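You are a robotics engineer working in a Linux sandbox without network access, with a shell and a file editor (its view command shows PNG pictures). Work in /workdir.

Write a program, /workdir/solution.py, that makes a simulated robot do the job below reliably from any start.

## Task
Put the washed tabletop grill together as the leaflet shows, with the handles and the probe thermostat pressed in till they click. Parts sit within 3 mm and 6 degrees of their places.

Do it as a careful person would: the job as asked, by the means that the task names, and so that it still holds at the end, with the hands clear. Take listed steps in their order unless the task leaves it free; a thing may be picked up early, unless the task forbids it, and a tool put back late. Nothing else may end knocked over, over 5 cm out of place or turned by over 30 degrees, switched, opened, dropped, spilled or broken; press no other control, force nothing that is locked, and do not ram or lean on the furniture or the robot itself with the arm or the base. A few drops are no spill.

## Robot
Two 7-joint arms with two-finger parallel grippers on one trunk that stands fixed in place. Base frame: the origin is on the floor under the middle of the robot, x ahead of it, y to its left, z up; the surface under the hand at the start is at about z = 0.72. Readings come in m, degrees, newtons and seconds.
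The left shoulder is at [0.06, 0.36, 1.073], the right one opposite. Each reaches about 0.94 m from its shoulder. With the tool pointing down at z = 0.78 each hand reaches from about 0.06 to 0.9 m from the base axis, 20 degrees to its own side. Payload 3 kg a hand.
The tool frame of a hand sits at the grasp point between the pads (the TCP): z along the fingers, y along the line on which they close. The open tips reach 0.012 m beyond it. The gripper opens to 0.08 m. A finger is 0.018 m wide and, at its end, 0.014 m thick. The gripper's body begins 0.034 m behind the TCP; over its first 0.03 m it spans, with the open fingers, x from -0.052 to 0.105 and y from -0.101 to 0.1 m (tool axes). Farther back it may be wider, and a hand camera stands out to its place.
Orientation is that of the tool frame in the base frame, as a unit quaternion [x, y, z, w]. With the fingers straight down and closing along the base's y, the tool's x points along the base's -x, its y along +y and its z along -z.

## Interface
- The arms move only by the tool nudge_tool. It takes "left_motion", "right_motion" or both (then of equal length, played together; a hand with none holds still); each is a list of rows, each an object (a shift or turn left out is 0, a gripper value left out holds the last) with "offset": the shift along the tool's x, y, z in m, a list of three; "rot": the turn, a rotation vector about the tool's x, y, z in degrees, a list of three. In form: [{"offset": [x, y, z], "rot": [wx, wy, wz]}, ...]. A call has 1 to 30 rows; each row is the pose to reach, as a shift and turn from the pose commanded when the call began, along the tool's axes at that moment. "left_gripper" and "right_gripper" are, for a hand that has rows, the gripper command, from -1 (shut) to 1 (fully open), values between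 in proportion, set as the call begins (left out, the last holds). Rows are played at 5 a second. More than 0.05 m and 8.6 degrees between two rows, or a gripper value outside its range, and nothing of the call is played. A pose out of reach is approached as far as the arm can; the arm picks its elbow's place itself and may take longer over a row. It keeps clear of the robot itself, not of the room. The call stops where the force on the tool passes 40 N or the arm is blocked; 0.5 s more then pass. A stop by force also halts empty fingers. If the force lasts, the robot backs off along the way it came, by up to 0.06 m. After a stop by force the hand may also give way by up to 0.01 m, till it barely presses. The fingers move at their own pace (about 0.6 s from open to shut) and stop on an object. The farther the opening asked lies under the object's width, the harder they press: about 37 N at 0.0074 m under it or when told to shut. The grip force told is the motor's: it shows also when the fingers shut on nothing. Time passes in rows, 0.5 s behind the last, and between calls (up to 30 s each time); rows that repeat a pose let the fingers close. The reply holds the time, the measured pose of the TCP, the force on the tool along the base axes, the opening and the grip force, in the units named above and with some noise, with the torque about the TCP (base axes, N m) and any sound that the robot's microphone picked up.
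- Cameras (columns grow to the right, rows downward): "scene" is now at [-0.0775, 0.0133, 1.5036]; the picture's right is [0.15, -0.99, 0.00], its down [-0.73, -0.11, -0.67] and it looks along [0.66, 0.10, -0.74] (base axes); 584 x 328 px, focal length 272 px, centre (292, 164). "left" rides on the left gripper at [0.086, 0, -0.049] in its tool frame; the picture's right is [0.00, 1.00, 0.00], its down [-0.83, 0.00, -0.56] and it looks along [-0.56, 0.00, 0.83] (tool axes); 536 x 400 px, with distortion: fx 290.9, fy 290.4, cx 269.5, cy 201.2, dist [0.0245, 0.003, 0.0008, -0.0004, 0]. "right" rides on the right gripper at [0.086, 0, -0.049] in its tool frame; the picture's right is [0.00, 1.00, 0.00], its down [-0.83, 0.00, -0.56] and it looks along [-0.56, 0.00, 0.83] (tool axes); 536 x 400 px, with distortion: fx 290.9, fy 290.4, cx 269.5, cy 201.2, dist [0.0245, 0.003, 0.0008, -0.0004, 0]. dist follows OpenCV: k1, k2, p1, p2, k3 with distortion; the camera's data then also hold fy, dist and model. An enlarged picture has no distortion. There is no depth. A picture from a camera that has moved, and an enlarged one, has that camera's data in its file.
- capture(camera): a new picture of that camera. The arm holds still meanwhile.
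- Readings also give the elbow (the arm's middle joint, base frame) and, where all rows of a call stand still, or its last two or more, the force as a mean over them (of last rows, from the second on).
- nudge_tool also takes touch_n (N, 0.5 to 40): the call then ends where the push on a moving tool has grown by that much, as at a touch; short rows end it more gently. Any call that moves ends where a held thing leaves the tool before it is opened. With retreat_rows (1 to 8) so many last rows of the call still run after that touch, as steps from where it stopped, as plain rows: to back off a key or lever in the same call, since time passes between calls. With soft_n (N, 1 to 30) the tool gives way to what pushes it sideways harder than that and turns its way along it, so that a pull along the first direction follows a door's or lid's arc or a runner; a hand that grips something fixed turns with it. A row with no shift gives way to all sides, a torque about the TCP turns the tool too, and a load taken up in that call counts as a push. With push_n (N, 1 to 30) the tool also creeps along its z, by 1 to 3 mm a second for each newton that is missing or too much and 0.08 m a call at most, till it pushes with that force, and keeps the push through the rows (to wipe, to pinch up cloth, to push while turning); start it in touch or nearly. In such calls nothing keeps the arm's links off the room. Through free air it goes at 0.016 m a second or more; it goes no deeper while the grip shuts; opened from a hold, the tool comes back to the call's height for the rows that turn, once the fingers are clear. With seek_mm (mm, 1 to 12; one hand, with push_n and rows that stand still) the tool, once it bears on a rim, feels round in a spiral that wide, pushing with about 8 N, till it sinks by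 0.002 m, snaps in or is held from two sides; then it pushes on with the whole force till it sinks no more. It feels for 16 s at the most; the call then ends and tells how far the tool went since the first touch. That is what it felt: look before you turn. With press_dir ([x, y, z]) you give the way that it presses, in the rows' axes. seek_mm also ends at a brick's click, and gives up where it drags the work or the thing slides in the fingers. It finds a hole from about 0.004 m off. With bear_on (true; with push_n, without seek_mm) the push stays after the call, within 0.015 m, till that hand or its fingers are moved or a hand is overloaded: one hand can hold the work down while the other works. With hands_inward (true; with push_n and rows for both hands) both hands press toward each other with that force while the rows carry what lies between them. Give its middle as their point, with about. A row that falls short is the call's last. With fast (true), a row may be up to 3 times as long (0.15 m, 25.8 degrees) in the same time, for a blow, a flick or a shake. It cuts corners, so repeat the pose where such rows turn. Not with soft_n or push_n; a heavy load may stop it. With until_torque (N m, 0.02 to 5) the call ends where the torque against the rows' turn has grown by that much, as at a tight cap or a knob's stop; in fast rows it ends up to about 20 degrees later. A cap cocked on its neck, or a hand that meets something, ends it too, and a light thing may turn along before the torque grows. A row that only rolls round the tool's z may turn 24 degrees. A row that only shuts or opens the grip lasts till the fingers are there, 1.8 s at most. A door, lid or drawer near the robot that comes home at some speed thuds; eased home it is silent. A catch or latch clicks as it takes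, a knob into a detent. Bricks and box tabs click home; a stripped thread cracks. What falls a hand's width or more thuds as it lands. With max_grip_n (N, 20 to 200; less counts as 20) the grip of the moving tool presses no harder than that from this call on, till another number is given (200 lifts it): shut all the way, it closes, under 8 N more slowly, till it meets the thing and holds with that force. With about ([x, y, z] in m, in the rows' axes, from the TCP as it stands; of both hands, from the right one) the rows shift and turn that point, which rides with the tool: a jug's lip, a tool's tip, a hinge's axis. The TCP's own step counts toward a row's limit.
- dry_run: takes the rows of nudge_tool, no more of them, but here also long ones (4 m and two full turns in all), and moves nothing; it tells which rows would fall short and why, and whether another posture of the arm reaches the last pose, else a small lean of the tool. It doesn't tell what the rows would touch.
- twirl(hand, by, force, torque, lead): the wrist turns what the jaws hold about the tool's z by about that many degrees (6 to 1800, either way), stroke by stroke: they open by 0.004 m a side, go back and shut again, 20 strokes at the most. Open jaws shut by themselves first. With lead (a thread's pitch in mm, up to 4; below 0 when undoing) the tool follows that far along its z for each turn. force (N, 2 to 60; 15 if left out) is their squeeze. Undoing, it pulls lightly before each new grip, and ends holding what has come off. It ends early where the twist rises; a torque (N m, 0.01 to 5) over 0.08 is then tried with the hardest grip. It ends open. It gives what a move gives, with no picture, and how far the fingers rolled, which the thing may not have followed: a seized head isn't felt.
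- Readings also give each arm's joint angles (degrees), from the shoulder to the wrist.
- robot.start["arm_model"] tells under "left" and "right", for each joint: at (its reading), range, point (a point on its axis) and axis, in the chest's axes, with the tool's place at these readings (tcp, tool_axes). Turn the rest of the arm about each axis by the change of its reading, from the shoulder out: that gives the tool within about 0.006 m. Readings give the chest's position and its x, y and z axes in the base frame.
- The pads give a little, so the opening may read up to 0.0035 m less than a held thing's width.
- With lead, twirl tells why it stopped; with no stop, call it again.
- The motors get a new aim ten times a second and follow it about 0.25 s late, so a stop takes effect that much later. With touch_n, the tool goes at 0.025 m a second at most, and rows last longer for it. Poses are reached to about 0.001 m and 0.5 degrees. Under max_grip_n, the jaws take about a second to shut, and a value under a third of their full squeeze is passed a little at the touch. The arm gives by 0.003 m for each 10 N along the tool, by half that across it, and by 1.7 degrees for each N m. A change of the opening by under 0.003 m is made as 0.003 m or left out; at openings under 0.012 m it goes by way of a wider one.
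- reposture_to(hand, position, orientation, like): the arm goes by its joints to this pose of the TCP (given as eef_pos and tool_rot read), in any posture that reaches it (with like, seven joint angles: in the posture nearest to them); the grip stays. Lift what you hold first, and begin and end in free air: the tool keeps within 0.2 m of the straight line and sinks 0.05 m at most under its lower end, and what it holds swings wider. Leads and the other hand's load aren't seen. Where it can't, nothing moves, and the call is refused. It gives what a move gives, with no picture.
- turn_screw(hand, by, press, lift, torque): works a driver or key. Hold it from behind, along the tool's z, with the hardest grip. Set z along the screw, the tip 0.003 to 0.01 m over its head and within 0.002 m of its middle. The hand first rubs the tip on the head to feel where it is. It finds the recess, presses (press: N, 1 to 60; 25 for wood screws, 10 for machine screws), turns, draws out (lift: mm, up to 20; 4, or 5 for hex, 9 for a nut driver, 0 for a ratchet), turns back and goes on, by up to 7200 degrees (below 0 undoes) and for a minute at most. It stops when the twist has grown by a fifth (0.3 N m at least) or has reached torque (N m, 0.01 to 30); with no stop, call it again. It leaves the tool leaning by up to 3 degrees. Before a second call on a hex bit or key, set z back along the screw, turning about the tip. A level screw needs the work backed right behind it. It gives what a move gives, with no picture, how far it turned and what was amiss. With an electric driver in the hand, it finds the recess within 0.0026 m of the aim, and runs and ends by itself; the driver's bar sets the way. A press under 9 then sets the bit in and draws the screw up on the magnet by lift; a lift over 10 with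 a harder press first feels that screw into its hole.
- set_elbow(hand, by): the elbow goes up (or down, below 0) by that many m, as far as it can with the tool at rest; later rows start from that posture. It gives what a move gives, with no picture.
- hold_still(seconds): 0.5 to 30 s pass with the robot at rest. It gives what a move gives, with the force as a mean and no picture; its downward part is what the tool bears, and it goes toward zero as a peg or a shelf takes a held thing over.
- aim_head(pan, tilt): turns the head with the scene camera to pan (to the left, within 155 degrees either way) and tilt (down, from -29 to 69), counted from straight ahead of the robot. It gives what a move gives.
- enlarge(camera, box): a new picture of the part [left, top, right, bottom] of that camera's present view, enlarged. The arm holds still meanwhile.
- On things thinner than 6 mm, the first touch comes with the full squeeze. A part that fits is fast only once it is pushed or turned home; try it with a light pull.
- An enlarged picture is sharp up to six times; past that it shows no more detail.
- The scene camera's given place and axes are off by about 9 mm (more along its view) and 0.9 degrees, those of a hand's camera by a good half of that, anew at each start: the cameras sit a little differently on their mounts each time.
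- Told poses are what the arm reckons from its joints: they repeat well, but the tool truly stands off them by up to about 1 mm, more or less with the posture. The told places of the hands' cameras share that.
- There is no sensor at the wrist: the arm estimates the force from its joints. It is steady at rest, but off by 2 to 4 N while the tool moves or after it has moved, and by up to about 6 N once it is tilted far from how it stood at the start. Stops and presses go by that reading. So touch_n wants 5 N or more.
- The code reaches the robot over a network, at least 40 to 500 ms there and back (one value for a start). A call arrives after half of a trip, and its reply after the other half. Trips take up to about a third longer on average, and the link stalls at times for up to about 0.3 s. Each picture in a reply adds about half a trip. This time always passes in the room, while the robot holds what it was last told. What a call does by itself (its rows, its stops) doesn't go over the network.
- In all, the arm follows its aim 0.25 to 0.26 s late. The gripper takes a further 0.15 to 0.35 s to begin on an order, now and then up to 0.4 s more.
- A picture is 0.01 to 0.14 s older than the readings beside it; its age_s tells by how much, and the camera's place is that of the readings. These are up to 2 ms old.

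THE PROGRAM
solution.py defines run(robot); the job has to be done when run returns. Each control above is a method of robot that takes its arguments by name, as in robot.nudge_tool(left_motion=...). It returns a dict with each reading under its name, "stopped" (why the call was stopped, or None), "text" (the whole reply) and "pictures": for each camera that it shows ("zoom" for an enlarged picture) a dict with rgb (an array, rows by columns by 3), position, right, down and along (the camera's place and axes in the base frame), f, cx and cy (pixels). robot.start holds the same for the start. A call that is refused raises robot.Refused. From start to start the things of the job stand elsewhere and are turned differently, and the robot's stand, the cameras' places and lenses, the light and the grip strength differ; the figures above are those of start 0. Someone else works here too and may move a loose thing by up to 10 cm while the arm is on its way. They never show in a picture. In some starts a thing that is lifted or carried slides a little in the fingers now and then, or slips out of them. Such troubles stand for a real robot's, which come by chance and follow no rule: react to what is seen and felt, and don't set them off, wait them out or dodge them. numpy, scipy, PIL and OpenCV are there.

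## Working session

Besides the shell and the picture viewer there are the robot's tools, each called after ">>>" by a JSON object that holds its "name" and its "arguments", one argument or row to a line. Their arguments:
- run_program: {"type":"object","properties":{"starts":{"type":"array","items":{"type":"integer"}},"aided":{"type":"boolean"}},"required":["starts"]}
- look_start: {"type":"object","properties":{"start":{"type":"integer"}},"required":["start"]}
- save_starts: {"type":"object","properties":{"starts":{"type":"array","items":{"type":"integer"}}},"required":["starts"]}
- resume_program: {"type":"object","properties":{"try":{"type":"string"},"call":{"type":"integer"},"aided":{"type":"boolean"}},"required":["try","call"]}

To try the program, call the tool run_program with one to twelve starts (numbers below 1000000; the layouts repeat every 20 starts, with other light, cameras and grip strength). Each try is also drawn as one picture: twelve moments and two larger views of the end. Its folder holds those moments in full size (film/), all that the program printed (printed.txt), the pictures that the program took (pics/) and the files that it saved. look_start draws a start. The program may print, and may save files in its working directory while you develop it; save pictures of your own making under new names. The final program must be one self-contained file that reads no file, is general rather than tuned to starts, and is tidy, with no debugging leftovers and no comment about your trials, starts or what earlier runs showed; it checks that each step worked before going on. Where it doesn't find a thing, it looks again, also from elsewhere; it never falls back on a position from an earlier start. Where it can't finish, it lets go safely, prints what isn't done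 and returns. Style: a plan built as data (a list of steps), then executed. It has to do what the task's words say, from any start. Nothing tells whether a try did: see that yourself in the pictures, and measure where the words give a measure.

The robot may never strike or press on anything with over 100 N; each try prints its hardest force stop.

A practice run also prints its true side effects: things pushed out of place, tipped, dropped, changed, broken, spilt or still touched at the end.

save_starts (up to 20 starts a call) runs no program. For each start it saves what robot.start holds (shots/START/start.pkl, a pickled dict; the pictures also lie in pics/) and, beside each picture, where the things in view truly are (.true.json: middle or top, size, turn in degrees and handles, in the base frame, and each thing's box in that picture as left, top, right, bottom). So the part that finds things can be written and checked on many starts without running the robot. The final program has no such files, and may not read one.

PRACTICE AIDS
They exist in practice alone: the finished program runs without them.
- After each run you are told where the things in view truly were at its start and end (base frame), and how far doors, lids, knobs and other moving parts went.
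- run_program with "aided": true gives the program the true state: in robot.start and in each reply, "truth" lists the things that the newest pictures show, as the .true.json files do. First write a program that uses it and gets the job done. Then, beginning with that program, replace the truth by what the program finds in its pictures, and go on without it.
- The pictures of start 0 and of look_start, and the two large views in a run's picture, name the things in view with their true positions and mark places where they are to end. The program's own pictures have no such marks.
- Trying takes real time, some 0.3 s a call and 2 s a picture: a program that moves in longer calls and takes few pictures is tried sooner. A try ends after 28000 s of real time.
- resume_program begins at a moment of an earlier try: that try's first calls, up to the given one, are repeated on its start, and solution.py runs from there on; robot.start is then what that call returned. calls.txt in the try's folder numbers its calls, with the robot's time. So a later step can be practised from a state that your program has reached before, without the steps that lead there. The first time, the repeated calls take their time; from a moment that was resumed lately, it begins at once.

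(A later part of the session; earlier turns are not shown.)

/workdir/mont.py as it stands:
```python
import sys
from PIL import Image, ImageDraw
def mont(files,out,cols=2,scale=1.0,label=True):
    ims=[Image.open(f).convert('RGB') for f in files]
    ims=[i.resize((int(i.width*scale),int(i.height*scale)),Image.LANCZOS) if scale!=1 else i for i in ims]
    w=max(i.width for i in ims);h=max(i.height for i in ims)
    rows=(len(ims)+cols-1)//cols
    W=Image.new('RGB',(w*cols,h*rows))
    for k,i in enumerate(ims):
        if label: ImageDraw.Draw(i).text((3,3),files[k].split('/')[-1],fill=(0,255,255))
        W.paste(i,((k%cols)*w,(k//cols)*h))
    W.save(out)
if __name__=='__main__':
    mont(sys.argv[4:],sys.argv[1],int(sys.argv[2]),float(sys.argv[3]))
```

View /workdir/runs/005_start0/film.png

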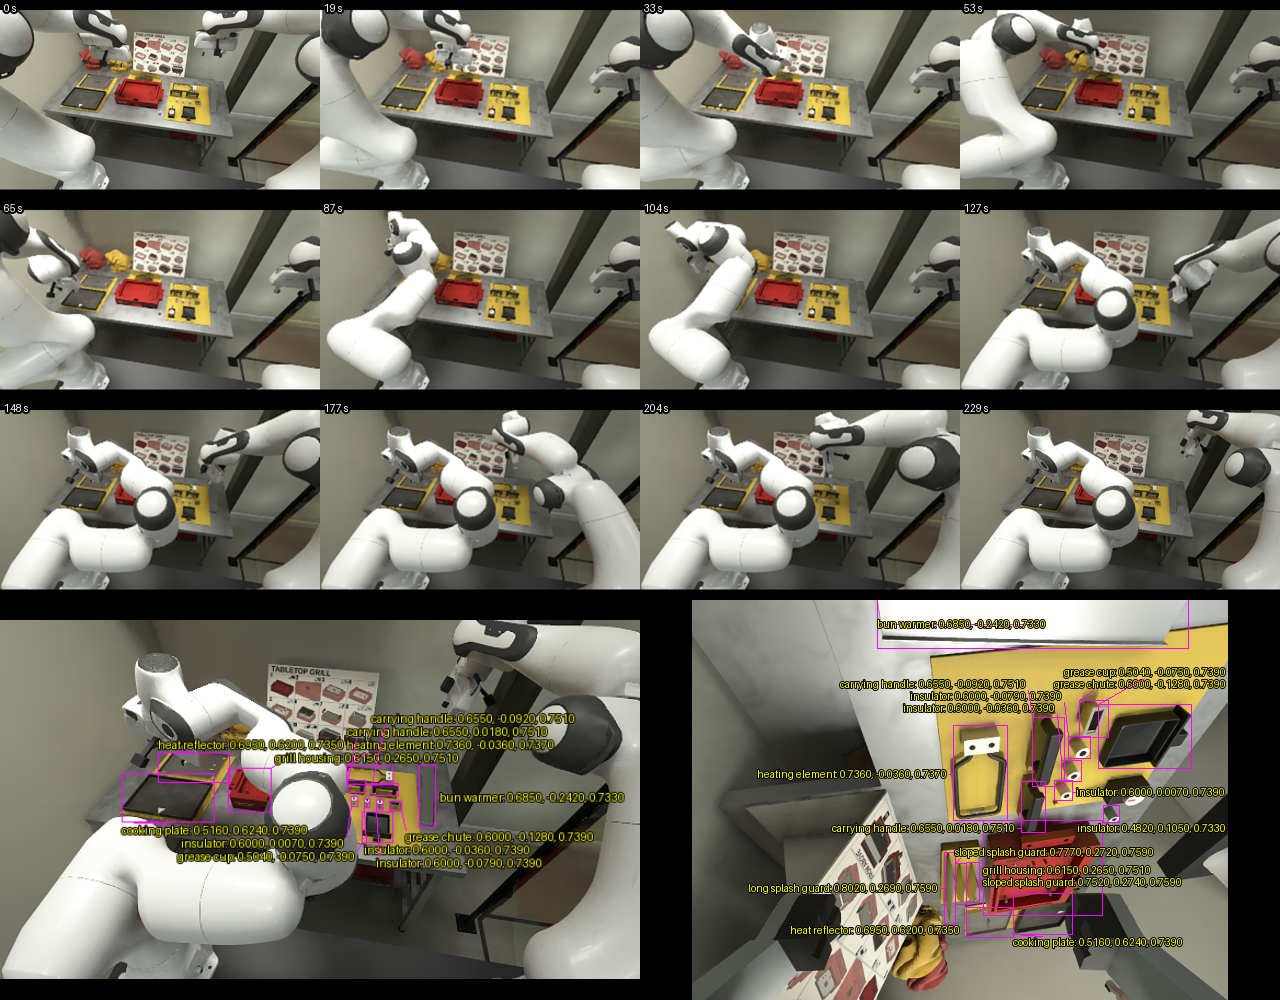

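```bash
cd /workdir; python3 - <<'E'
import pickle,glob,os
fs=sorted(glob.glob('runs/005_start0/*.pkl'),key=os.path.getmtime)
for f in fs:
    p=pickle.load(open(f,'rb'))
    if f.endswith('_0.pkl'): print(f.split('/')[-1],p['q'])
E
```

```text
hous_0_0_0.pkl [4.4, 38.4, 4.4, 73.8, 2.1, 101.7, 8.7]
hous_0_34_0.pkl [5.9, -2.8, 5.4, 138.4, 0.3, 44.7, 11.0]
hous_0_60_0.pkl [-26.8, -11.6, 35.8, 167.9, -31.6, -4.5, 42.0]
hous_70_34_0.pkl [-6.3, 9.0, 24.7, 124.1, -4.9, 47.8, 91.4]
hous_0_20_0.pkl [-15.5, 11.8, 26.2, 115.9, -2.7, 67.6, 12.2]
hous_-70_34_0.pkl [-24.0, 4.6, 26.1, 129.5, -3.2, 46.7, -65.5]
hous_-130_34_0.pkl [-27.2, 19.4, 32.4, 111.9, -13.6, 52.4, -118.0]
hous_-180_34_0.pkl [-26.3, 27.9, 39.5, 102.9, -21.0, 56.8, -158.0]
hous_-180_10_0.pkl [-35.0, 1.5, 43.8, 139.8, -17.4, 15.9, -155.8]
hous_-90_20_0.pkl [-28.5, 11.7, 40.2, 120.1, -26.3, 56.6, -63.1]
guard_0_55_0.pkl [-8.8, 24.0, 14.7, 124.3, -31.8, 13.7, 33.5]
guard_0_34_0.pkl [-13.6, 34.6, 24.7, 97.1, -17.4, 52.5, 18.1]
guard_-70_40_0.pkl [-29.7, 41.7, 37.7, 93.5, -24.4, 51.8, -54.9]
guard_-30_50_0.pkl [-28.5, 29.1, 31.8, 117.7, -16.7, 24.2, -17.2]
plate_0_0_0.pkl [-36.8, 33.5, 16.1, 94.4, -20.4, 86.7, -13.3]
plate_0_40_0.pkl [-51.6, 1.5, 16.3, 147.8, 6.6, 26.4, -41.1]
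plate_30_70_0.pkl [-116.7, -28.7, 103.7, 157.5, 147.2, 22.5, -118.0]
plate_80_34_0.pkl [-123.3, -39.4, 98.6, 134.9, 52.6, 52.6, 19.1]
plate_-70_34_0.pkl [-151.7, -29.7, 114.6, 127.1, 37.8, 46.0, -132.0]
plate_-70_70_0.pkl [-163.1, -61.1, 97.6, 111.0, 73.5, 95.3, -158.8]
refl_0_0_0.pkl [-163.9, -80.4, 94.9, 64.1, 62.5, 105.0, -67.0]
refl_0_40_0.pkl [-147.6, -71.7, 96.7, 116.5, 93.7, 85.5, -99.0]
refl_0_65_0.pkl [-155.5, -65.3, 107.8, 128.9, 116.6, 88.2, -121.5]
refl_80_34_0.pkl [-139.3, -67.6, 95.9, 113.5, 84.5, 82.4, -7.1]
refl_-70_34_0.pkl [-160.7, -66.1, 105.4, 96.0, 80.3, 79.2, -158.7]
refl_-70_70_0.pkl [-163.7, -82.3, 90.2, 91.3, 96.8, 101.0, -159.2]
ins_0_0_0.pkl [17.3, 52.6, 6.5, 66.2, 7.3, 93.2, 21.1]
ins_0_60_0.pkl [46.0, 19.1, -19.4, 136.8, -70.5, 6.4, 98.0]
ins_90_34_0.pkl [12.2, 23.6, 11.8, 118.6, -8.6, 38.4, -60.2]
ins_90_65_0.pkl [-10.3, 27.3, 24.1, 124.9, 41.2, 30.2, -115.2]
ins_170_34_0.pkl [5.7, 31.5, 20.8, 107.5, -16.0, 43.6, -134.8]
handle_0_0_0.pkl [21.8, 71.3, 0.8, 24.0, 3.0, 116.4, -8.3]
handle_0_60_0.pkl [6.7, 16.0, 22.3, 135.6, 73.4, 2.2, -73.0]
handle_90_34_0.pkl [7.3, 26.4, 11.6, 107.4, 4.4, 45.0, -104.3]
handle_90_65_0.pkl [-8.3, 33.3, 18.0, 93.6, 24.4, 66.7, -124.6]
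handle_170_34_0.pkl [9.1, 36.9, 15.5, 95.2, -12.4, 49.2, -140.3]
elem_0_0_0.pkl [25.9, 71.2, -0.1, 24.3, -8.1, 104.4, -68.7]
elem_0_60_0.pkl [25.9, 67.9, -1.5, 28.7, -7.0, 103.2, -69.2]
elem_90_34_0.pkl [26.0, 67.8, -1.4, 28.6, -7.0, 103.5, -69.1]
elem_90_65_0.pkl [26.1, 67.9, -1.5, 28.2, -7.0, 103.7, -69.1]
elem_170_34_0.pkl [26.1, 68.0, -1.5, 27.9, -7.0, 103.9, -69.2]
warm_0_0_0.pkl [27.3, 66.7, -5.3, 29.9, -3.6, 103.2, -69.3]
warm_0_60_0.pkl [27.0, 67.4, -5.7, 27.5, -3.3, 104.7, -69.8]
warm_90_34_0.pkl [27.0, 67.4, -5.7, 27.3, -3.3, 104.9, -69.8]
warm_90_65_0.pkl [27.0, 67.4, -5.7, 27.0, -3.3, 105.2, -69.9]
warm_170_34_0.pkl [27.9, 65.6, -7.7, 30.1, -1.7, 103.9, -70.1]
cup_0_0_0.pkl [31.0, 57.2, -10.1, 51.4, 4.8, 99.2, -39.6]
cup_0_60_0.pkl [12.3, 22.0, 1.8, 125.9, 70.8, 35.2, -102.6]
cup_90_34_0.pkl [15.2, 33.5, 2.0, 97.6, 20.5, 51.9, -144.8]
cup_90_65_0.pkl [4.6, 74.1, 7.9, 35.7, 27.1, 100.3, -145.0]
cup_170_34_0.pkl [-20.0, 46.3, 49.6, 95.3, -20.4, 52.9, -196.4]
thermo_0_0_0.pkl [20.3, 42.5, 17.4, 75.0, -9.5, 91.7, -24.2]
thermo_0_60_0.pkl [-2.5, 11.7, 27.4, 139.2, 77.1, 25.6, -102.1]
thermo_90_34_0.pkl [1.7, 23.4, 24.2, 113.8, 11.1, 44.2, -132.3]
thermo_90_65_0.pkl [-4.9, 50.1, 25.8, 81.3, 18.9, 77.7, -143.1]
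thermo_170_34_0.pkl [-7.1, 27.7, 38.5, 110.8, 0.3, 44.7, -200.9]
```

```bash
cd /workdir; R=runs/005_start0; python3 mont.py tmp/m.png 3 1 $R/hous_0_0_0.png $R/hous_0_34_0.png $R/hous_0_60_0.png $R/hous_70_34_0.png $R/hous_-70_34_0.png $R/hous_-180_34_0.png; python3 mont.py tmp/m2.png 3 1 $R/guard_0_55_?.png $R/guard_0_34_?.png $R/guard_-70_40_?.png
```

```text
(no output)
```

View /workdir/tmp/m.png

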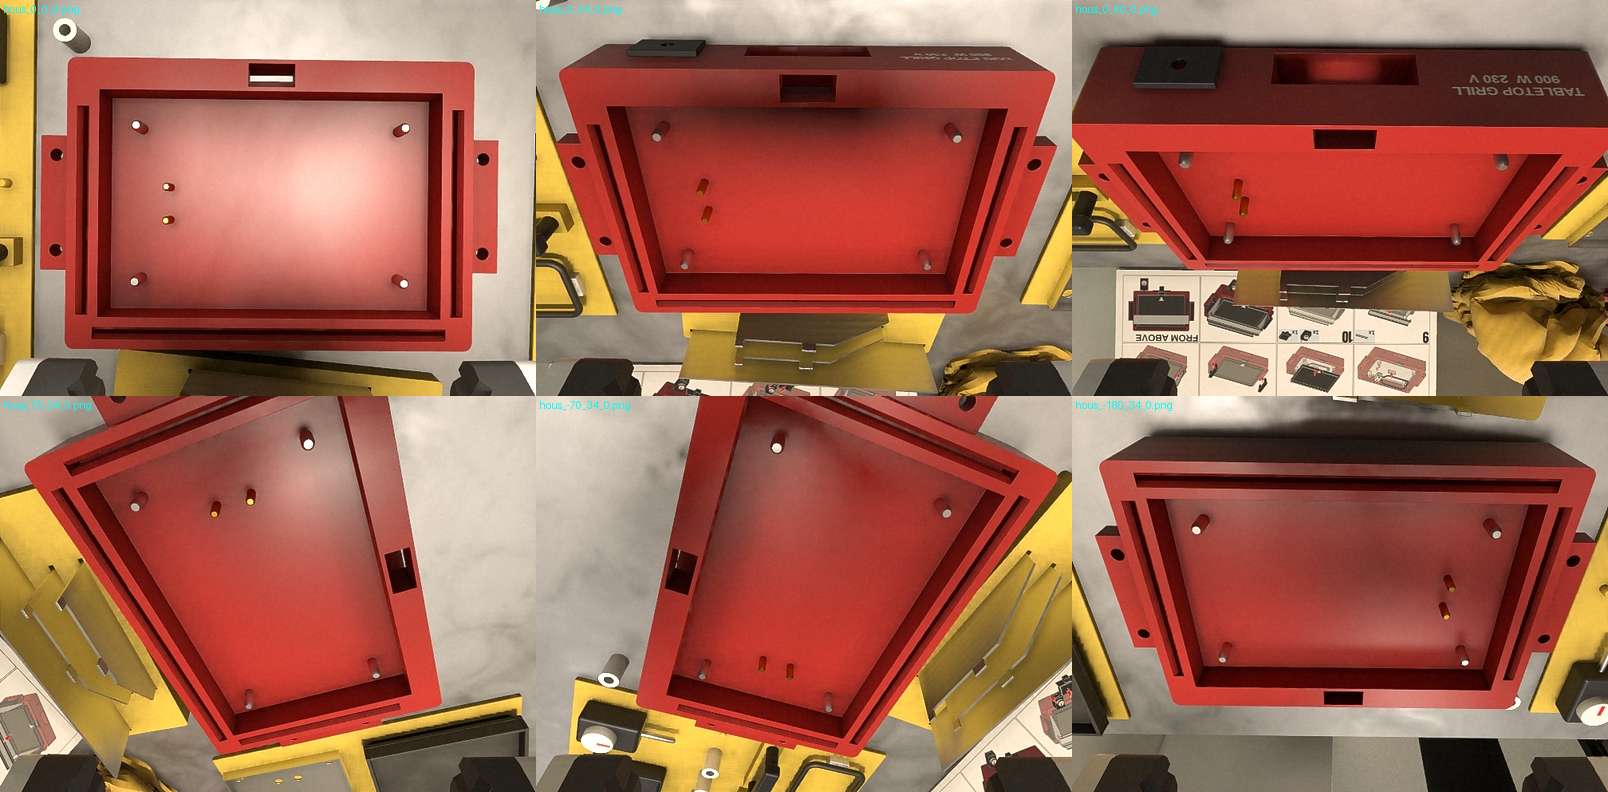

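View /workdir/tmp/m2.png

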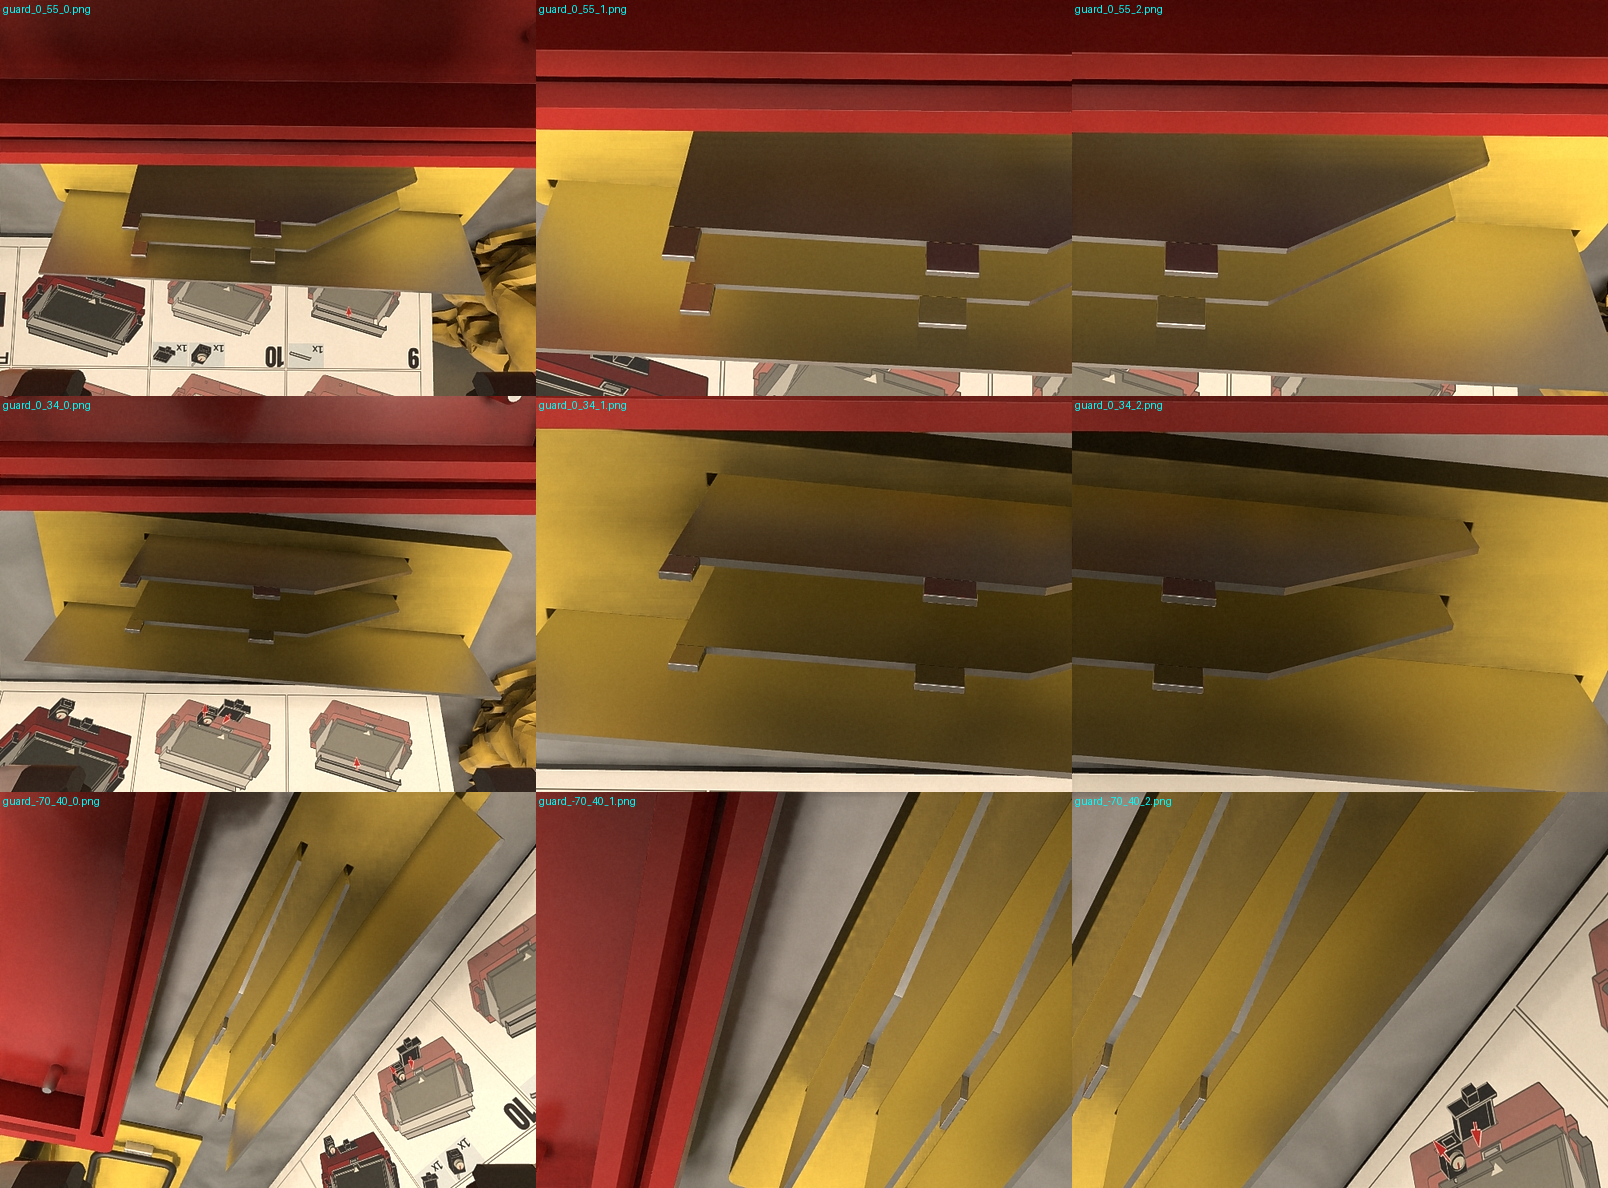

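```bash
cd /workdir; R=runs/005_start0; python3 mont.py tmp/m.png 3 1 $R/plate_0_0_0.png $R/plate_0_40_0.png $R/plate_30_70_0.png $R/plate_-70_70_0.png $R/refl_0_0_0.png $R/refl_0_65_0.png $R/ins_0_0_0.png $R/ins_0_60_0.png $R/ins_90_65_0.png $R/handle_0_60_0.png $R/cup_0_60_0.png $R/elem_0_0_0.png
```

```text
(no output)
```

View /workdir/tmp/m.png

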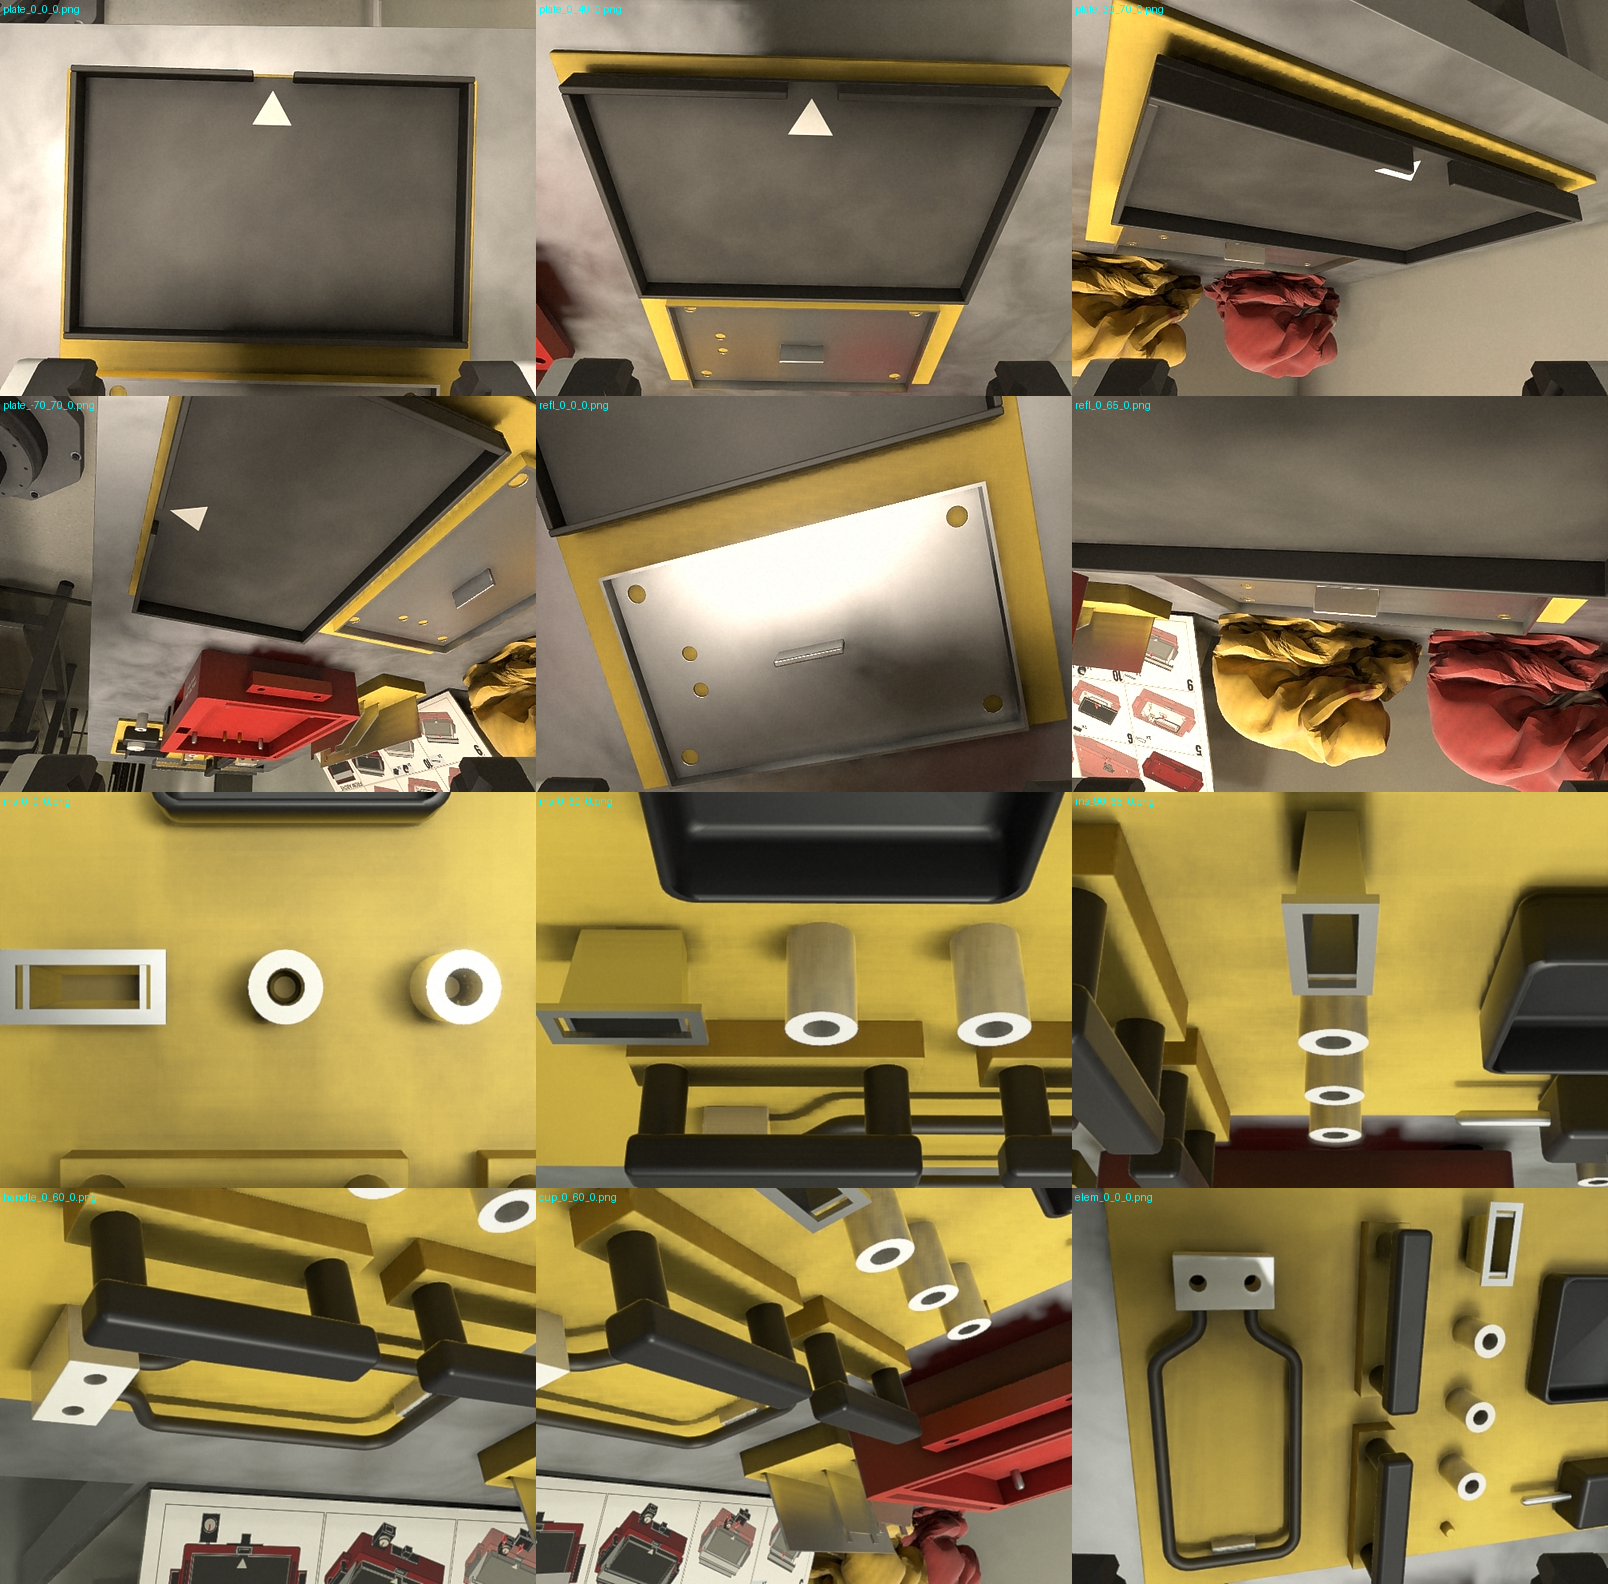

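```bash
cd /workdir
cat > rect.py <<'E'
import pickle, numpy as np, cv2
from PIL import Image, ImageDraw
def load(f): return pickle.load(open(f,'rb'))
def camT(p,corr=None):
    M=np.eye(4); R=np.c_[p['right'],p['down'],p['along']]
    u,s,v=np.linalg.svd(R); M[:3,:3]=u@v; M[:3,3]=p['position']
    return M if corr is None else M@corr
def rect(p,origin,ex,ey,xr,yr,res,corr=None,grid=10,gain=1):
    """image with columns along ex, rows along -ey; xr,yr in mm"""
    C=camT(p,corr)
    xs=np.arange(xr[0],xr[1],res)+res/2; ys=np.arange(yr[1],yr[0],-res)-res/2
    X,Y=np.meshgrid(xs,ys)
    P=np.array(origin)+X[...,None]*np.array(ex)/1000+Y[...,None]*np.array(ey)/1000
    c=(P-C[:3,3])@C[:3,:3]
    u=p['f']*c[...,0]/c[...,2]+p['cx']-.5; v=p['f']*c[...,1]/c[...,2]+p['cy']-.5
    im=cv2.remap(p['rgb'],u.astype('f4'),v.astype('f4'),cv2.INTER_CUBIC)
    if gain!=1: im=(255*(im/255.)**(1/gain)).astype('u1')
    im=Image.fromarray(im); d=ImageDraw.Draw(im,'RGBA')
    if grid:
        for x in np.arange(np.ceil(xr[0]/grid)*grid,xr[1],grid):
            px=(x-xr[0])/res; d.line([px,0,px,im.height],fill=(0,255,255,70)); d.text((px+1,1),'%d'%x,fill=(0,255,255))
        for y in np.arange(np.ceil(yr[0]/grid)*grid,yr[1],grid):
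            py=(yr[1]-y)/res; d.line([0,py,im.width,py],fill=(0,255,255,70)); d.text((1,py+1),'%d'%y,fill=(0,255,255))
    return im
def stack(ims,cols=1):
    w=max(i.width for i in ims);h=max(i.height for i in ims)
    W=Image.new('RGB',(w*cols,h*((len(ims)+cols-1)//cols)))
    for k,i in enumerate(ims): W.paste(i,((k%cols)*w,(k//cols)*h))
    return W
E
python3 - <<'E'
from rect import *
p=load('runs/005_start0/hous_0_0_0.pkl')
a=rect(p,[.615,.265,.782],[0,1,0],[1,0,0],(-175,175),(-110,110),.25)
p=load('runs/005_start0/hous_0_60_0.pkl')
b=rect(p,[.515,.265,.72],[0,1,0],[0,0,1],(-175,175),(-10,70),.25,gain=1.8)
W=Image.new('RGB',(a.width,a.height+b.height)); W.paste(a,(0,0)); W.paste(b,(0,a.height)); W.save('tmp/m.png')
E
```

```text
(no output)
```

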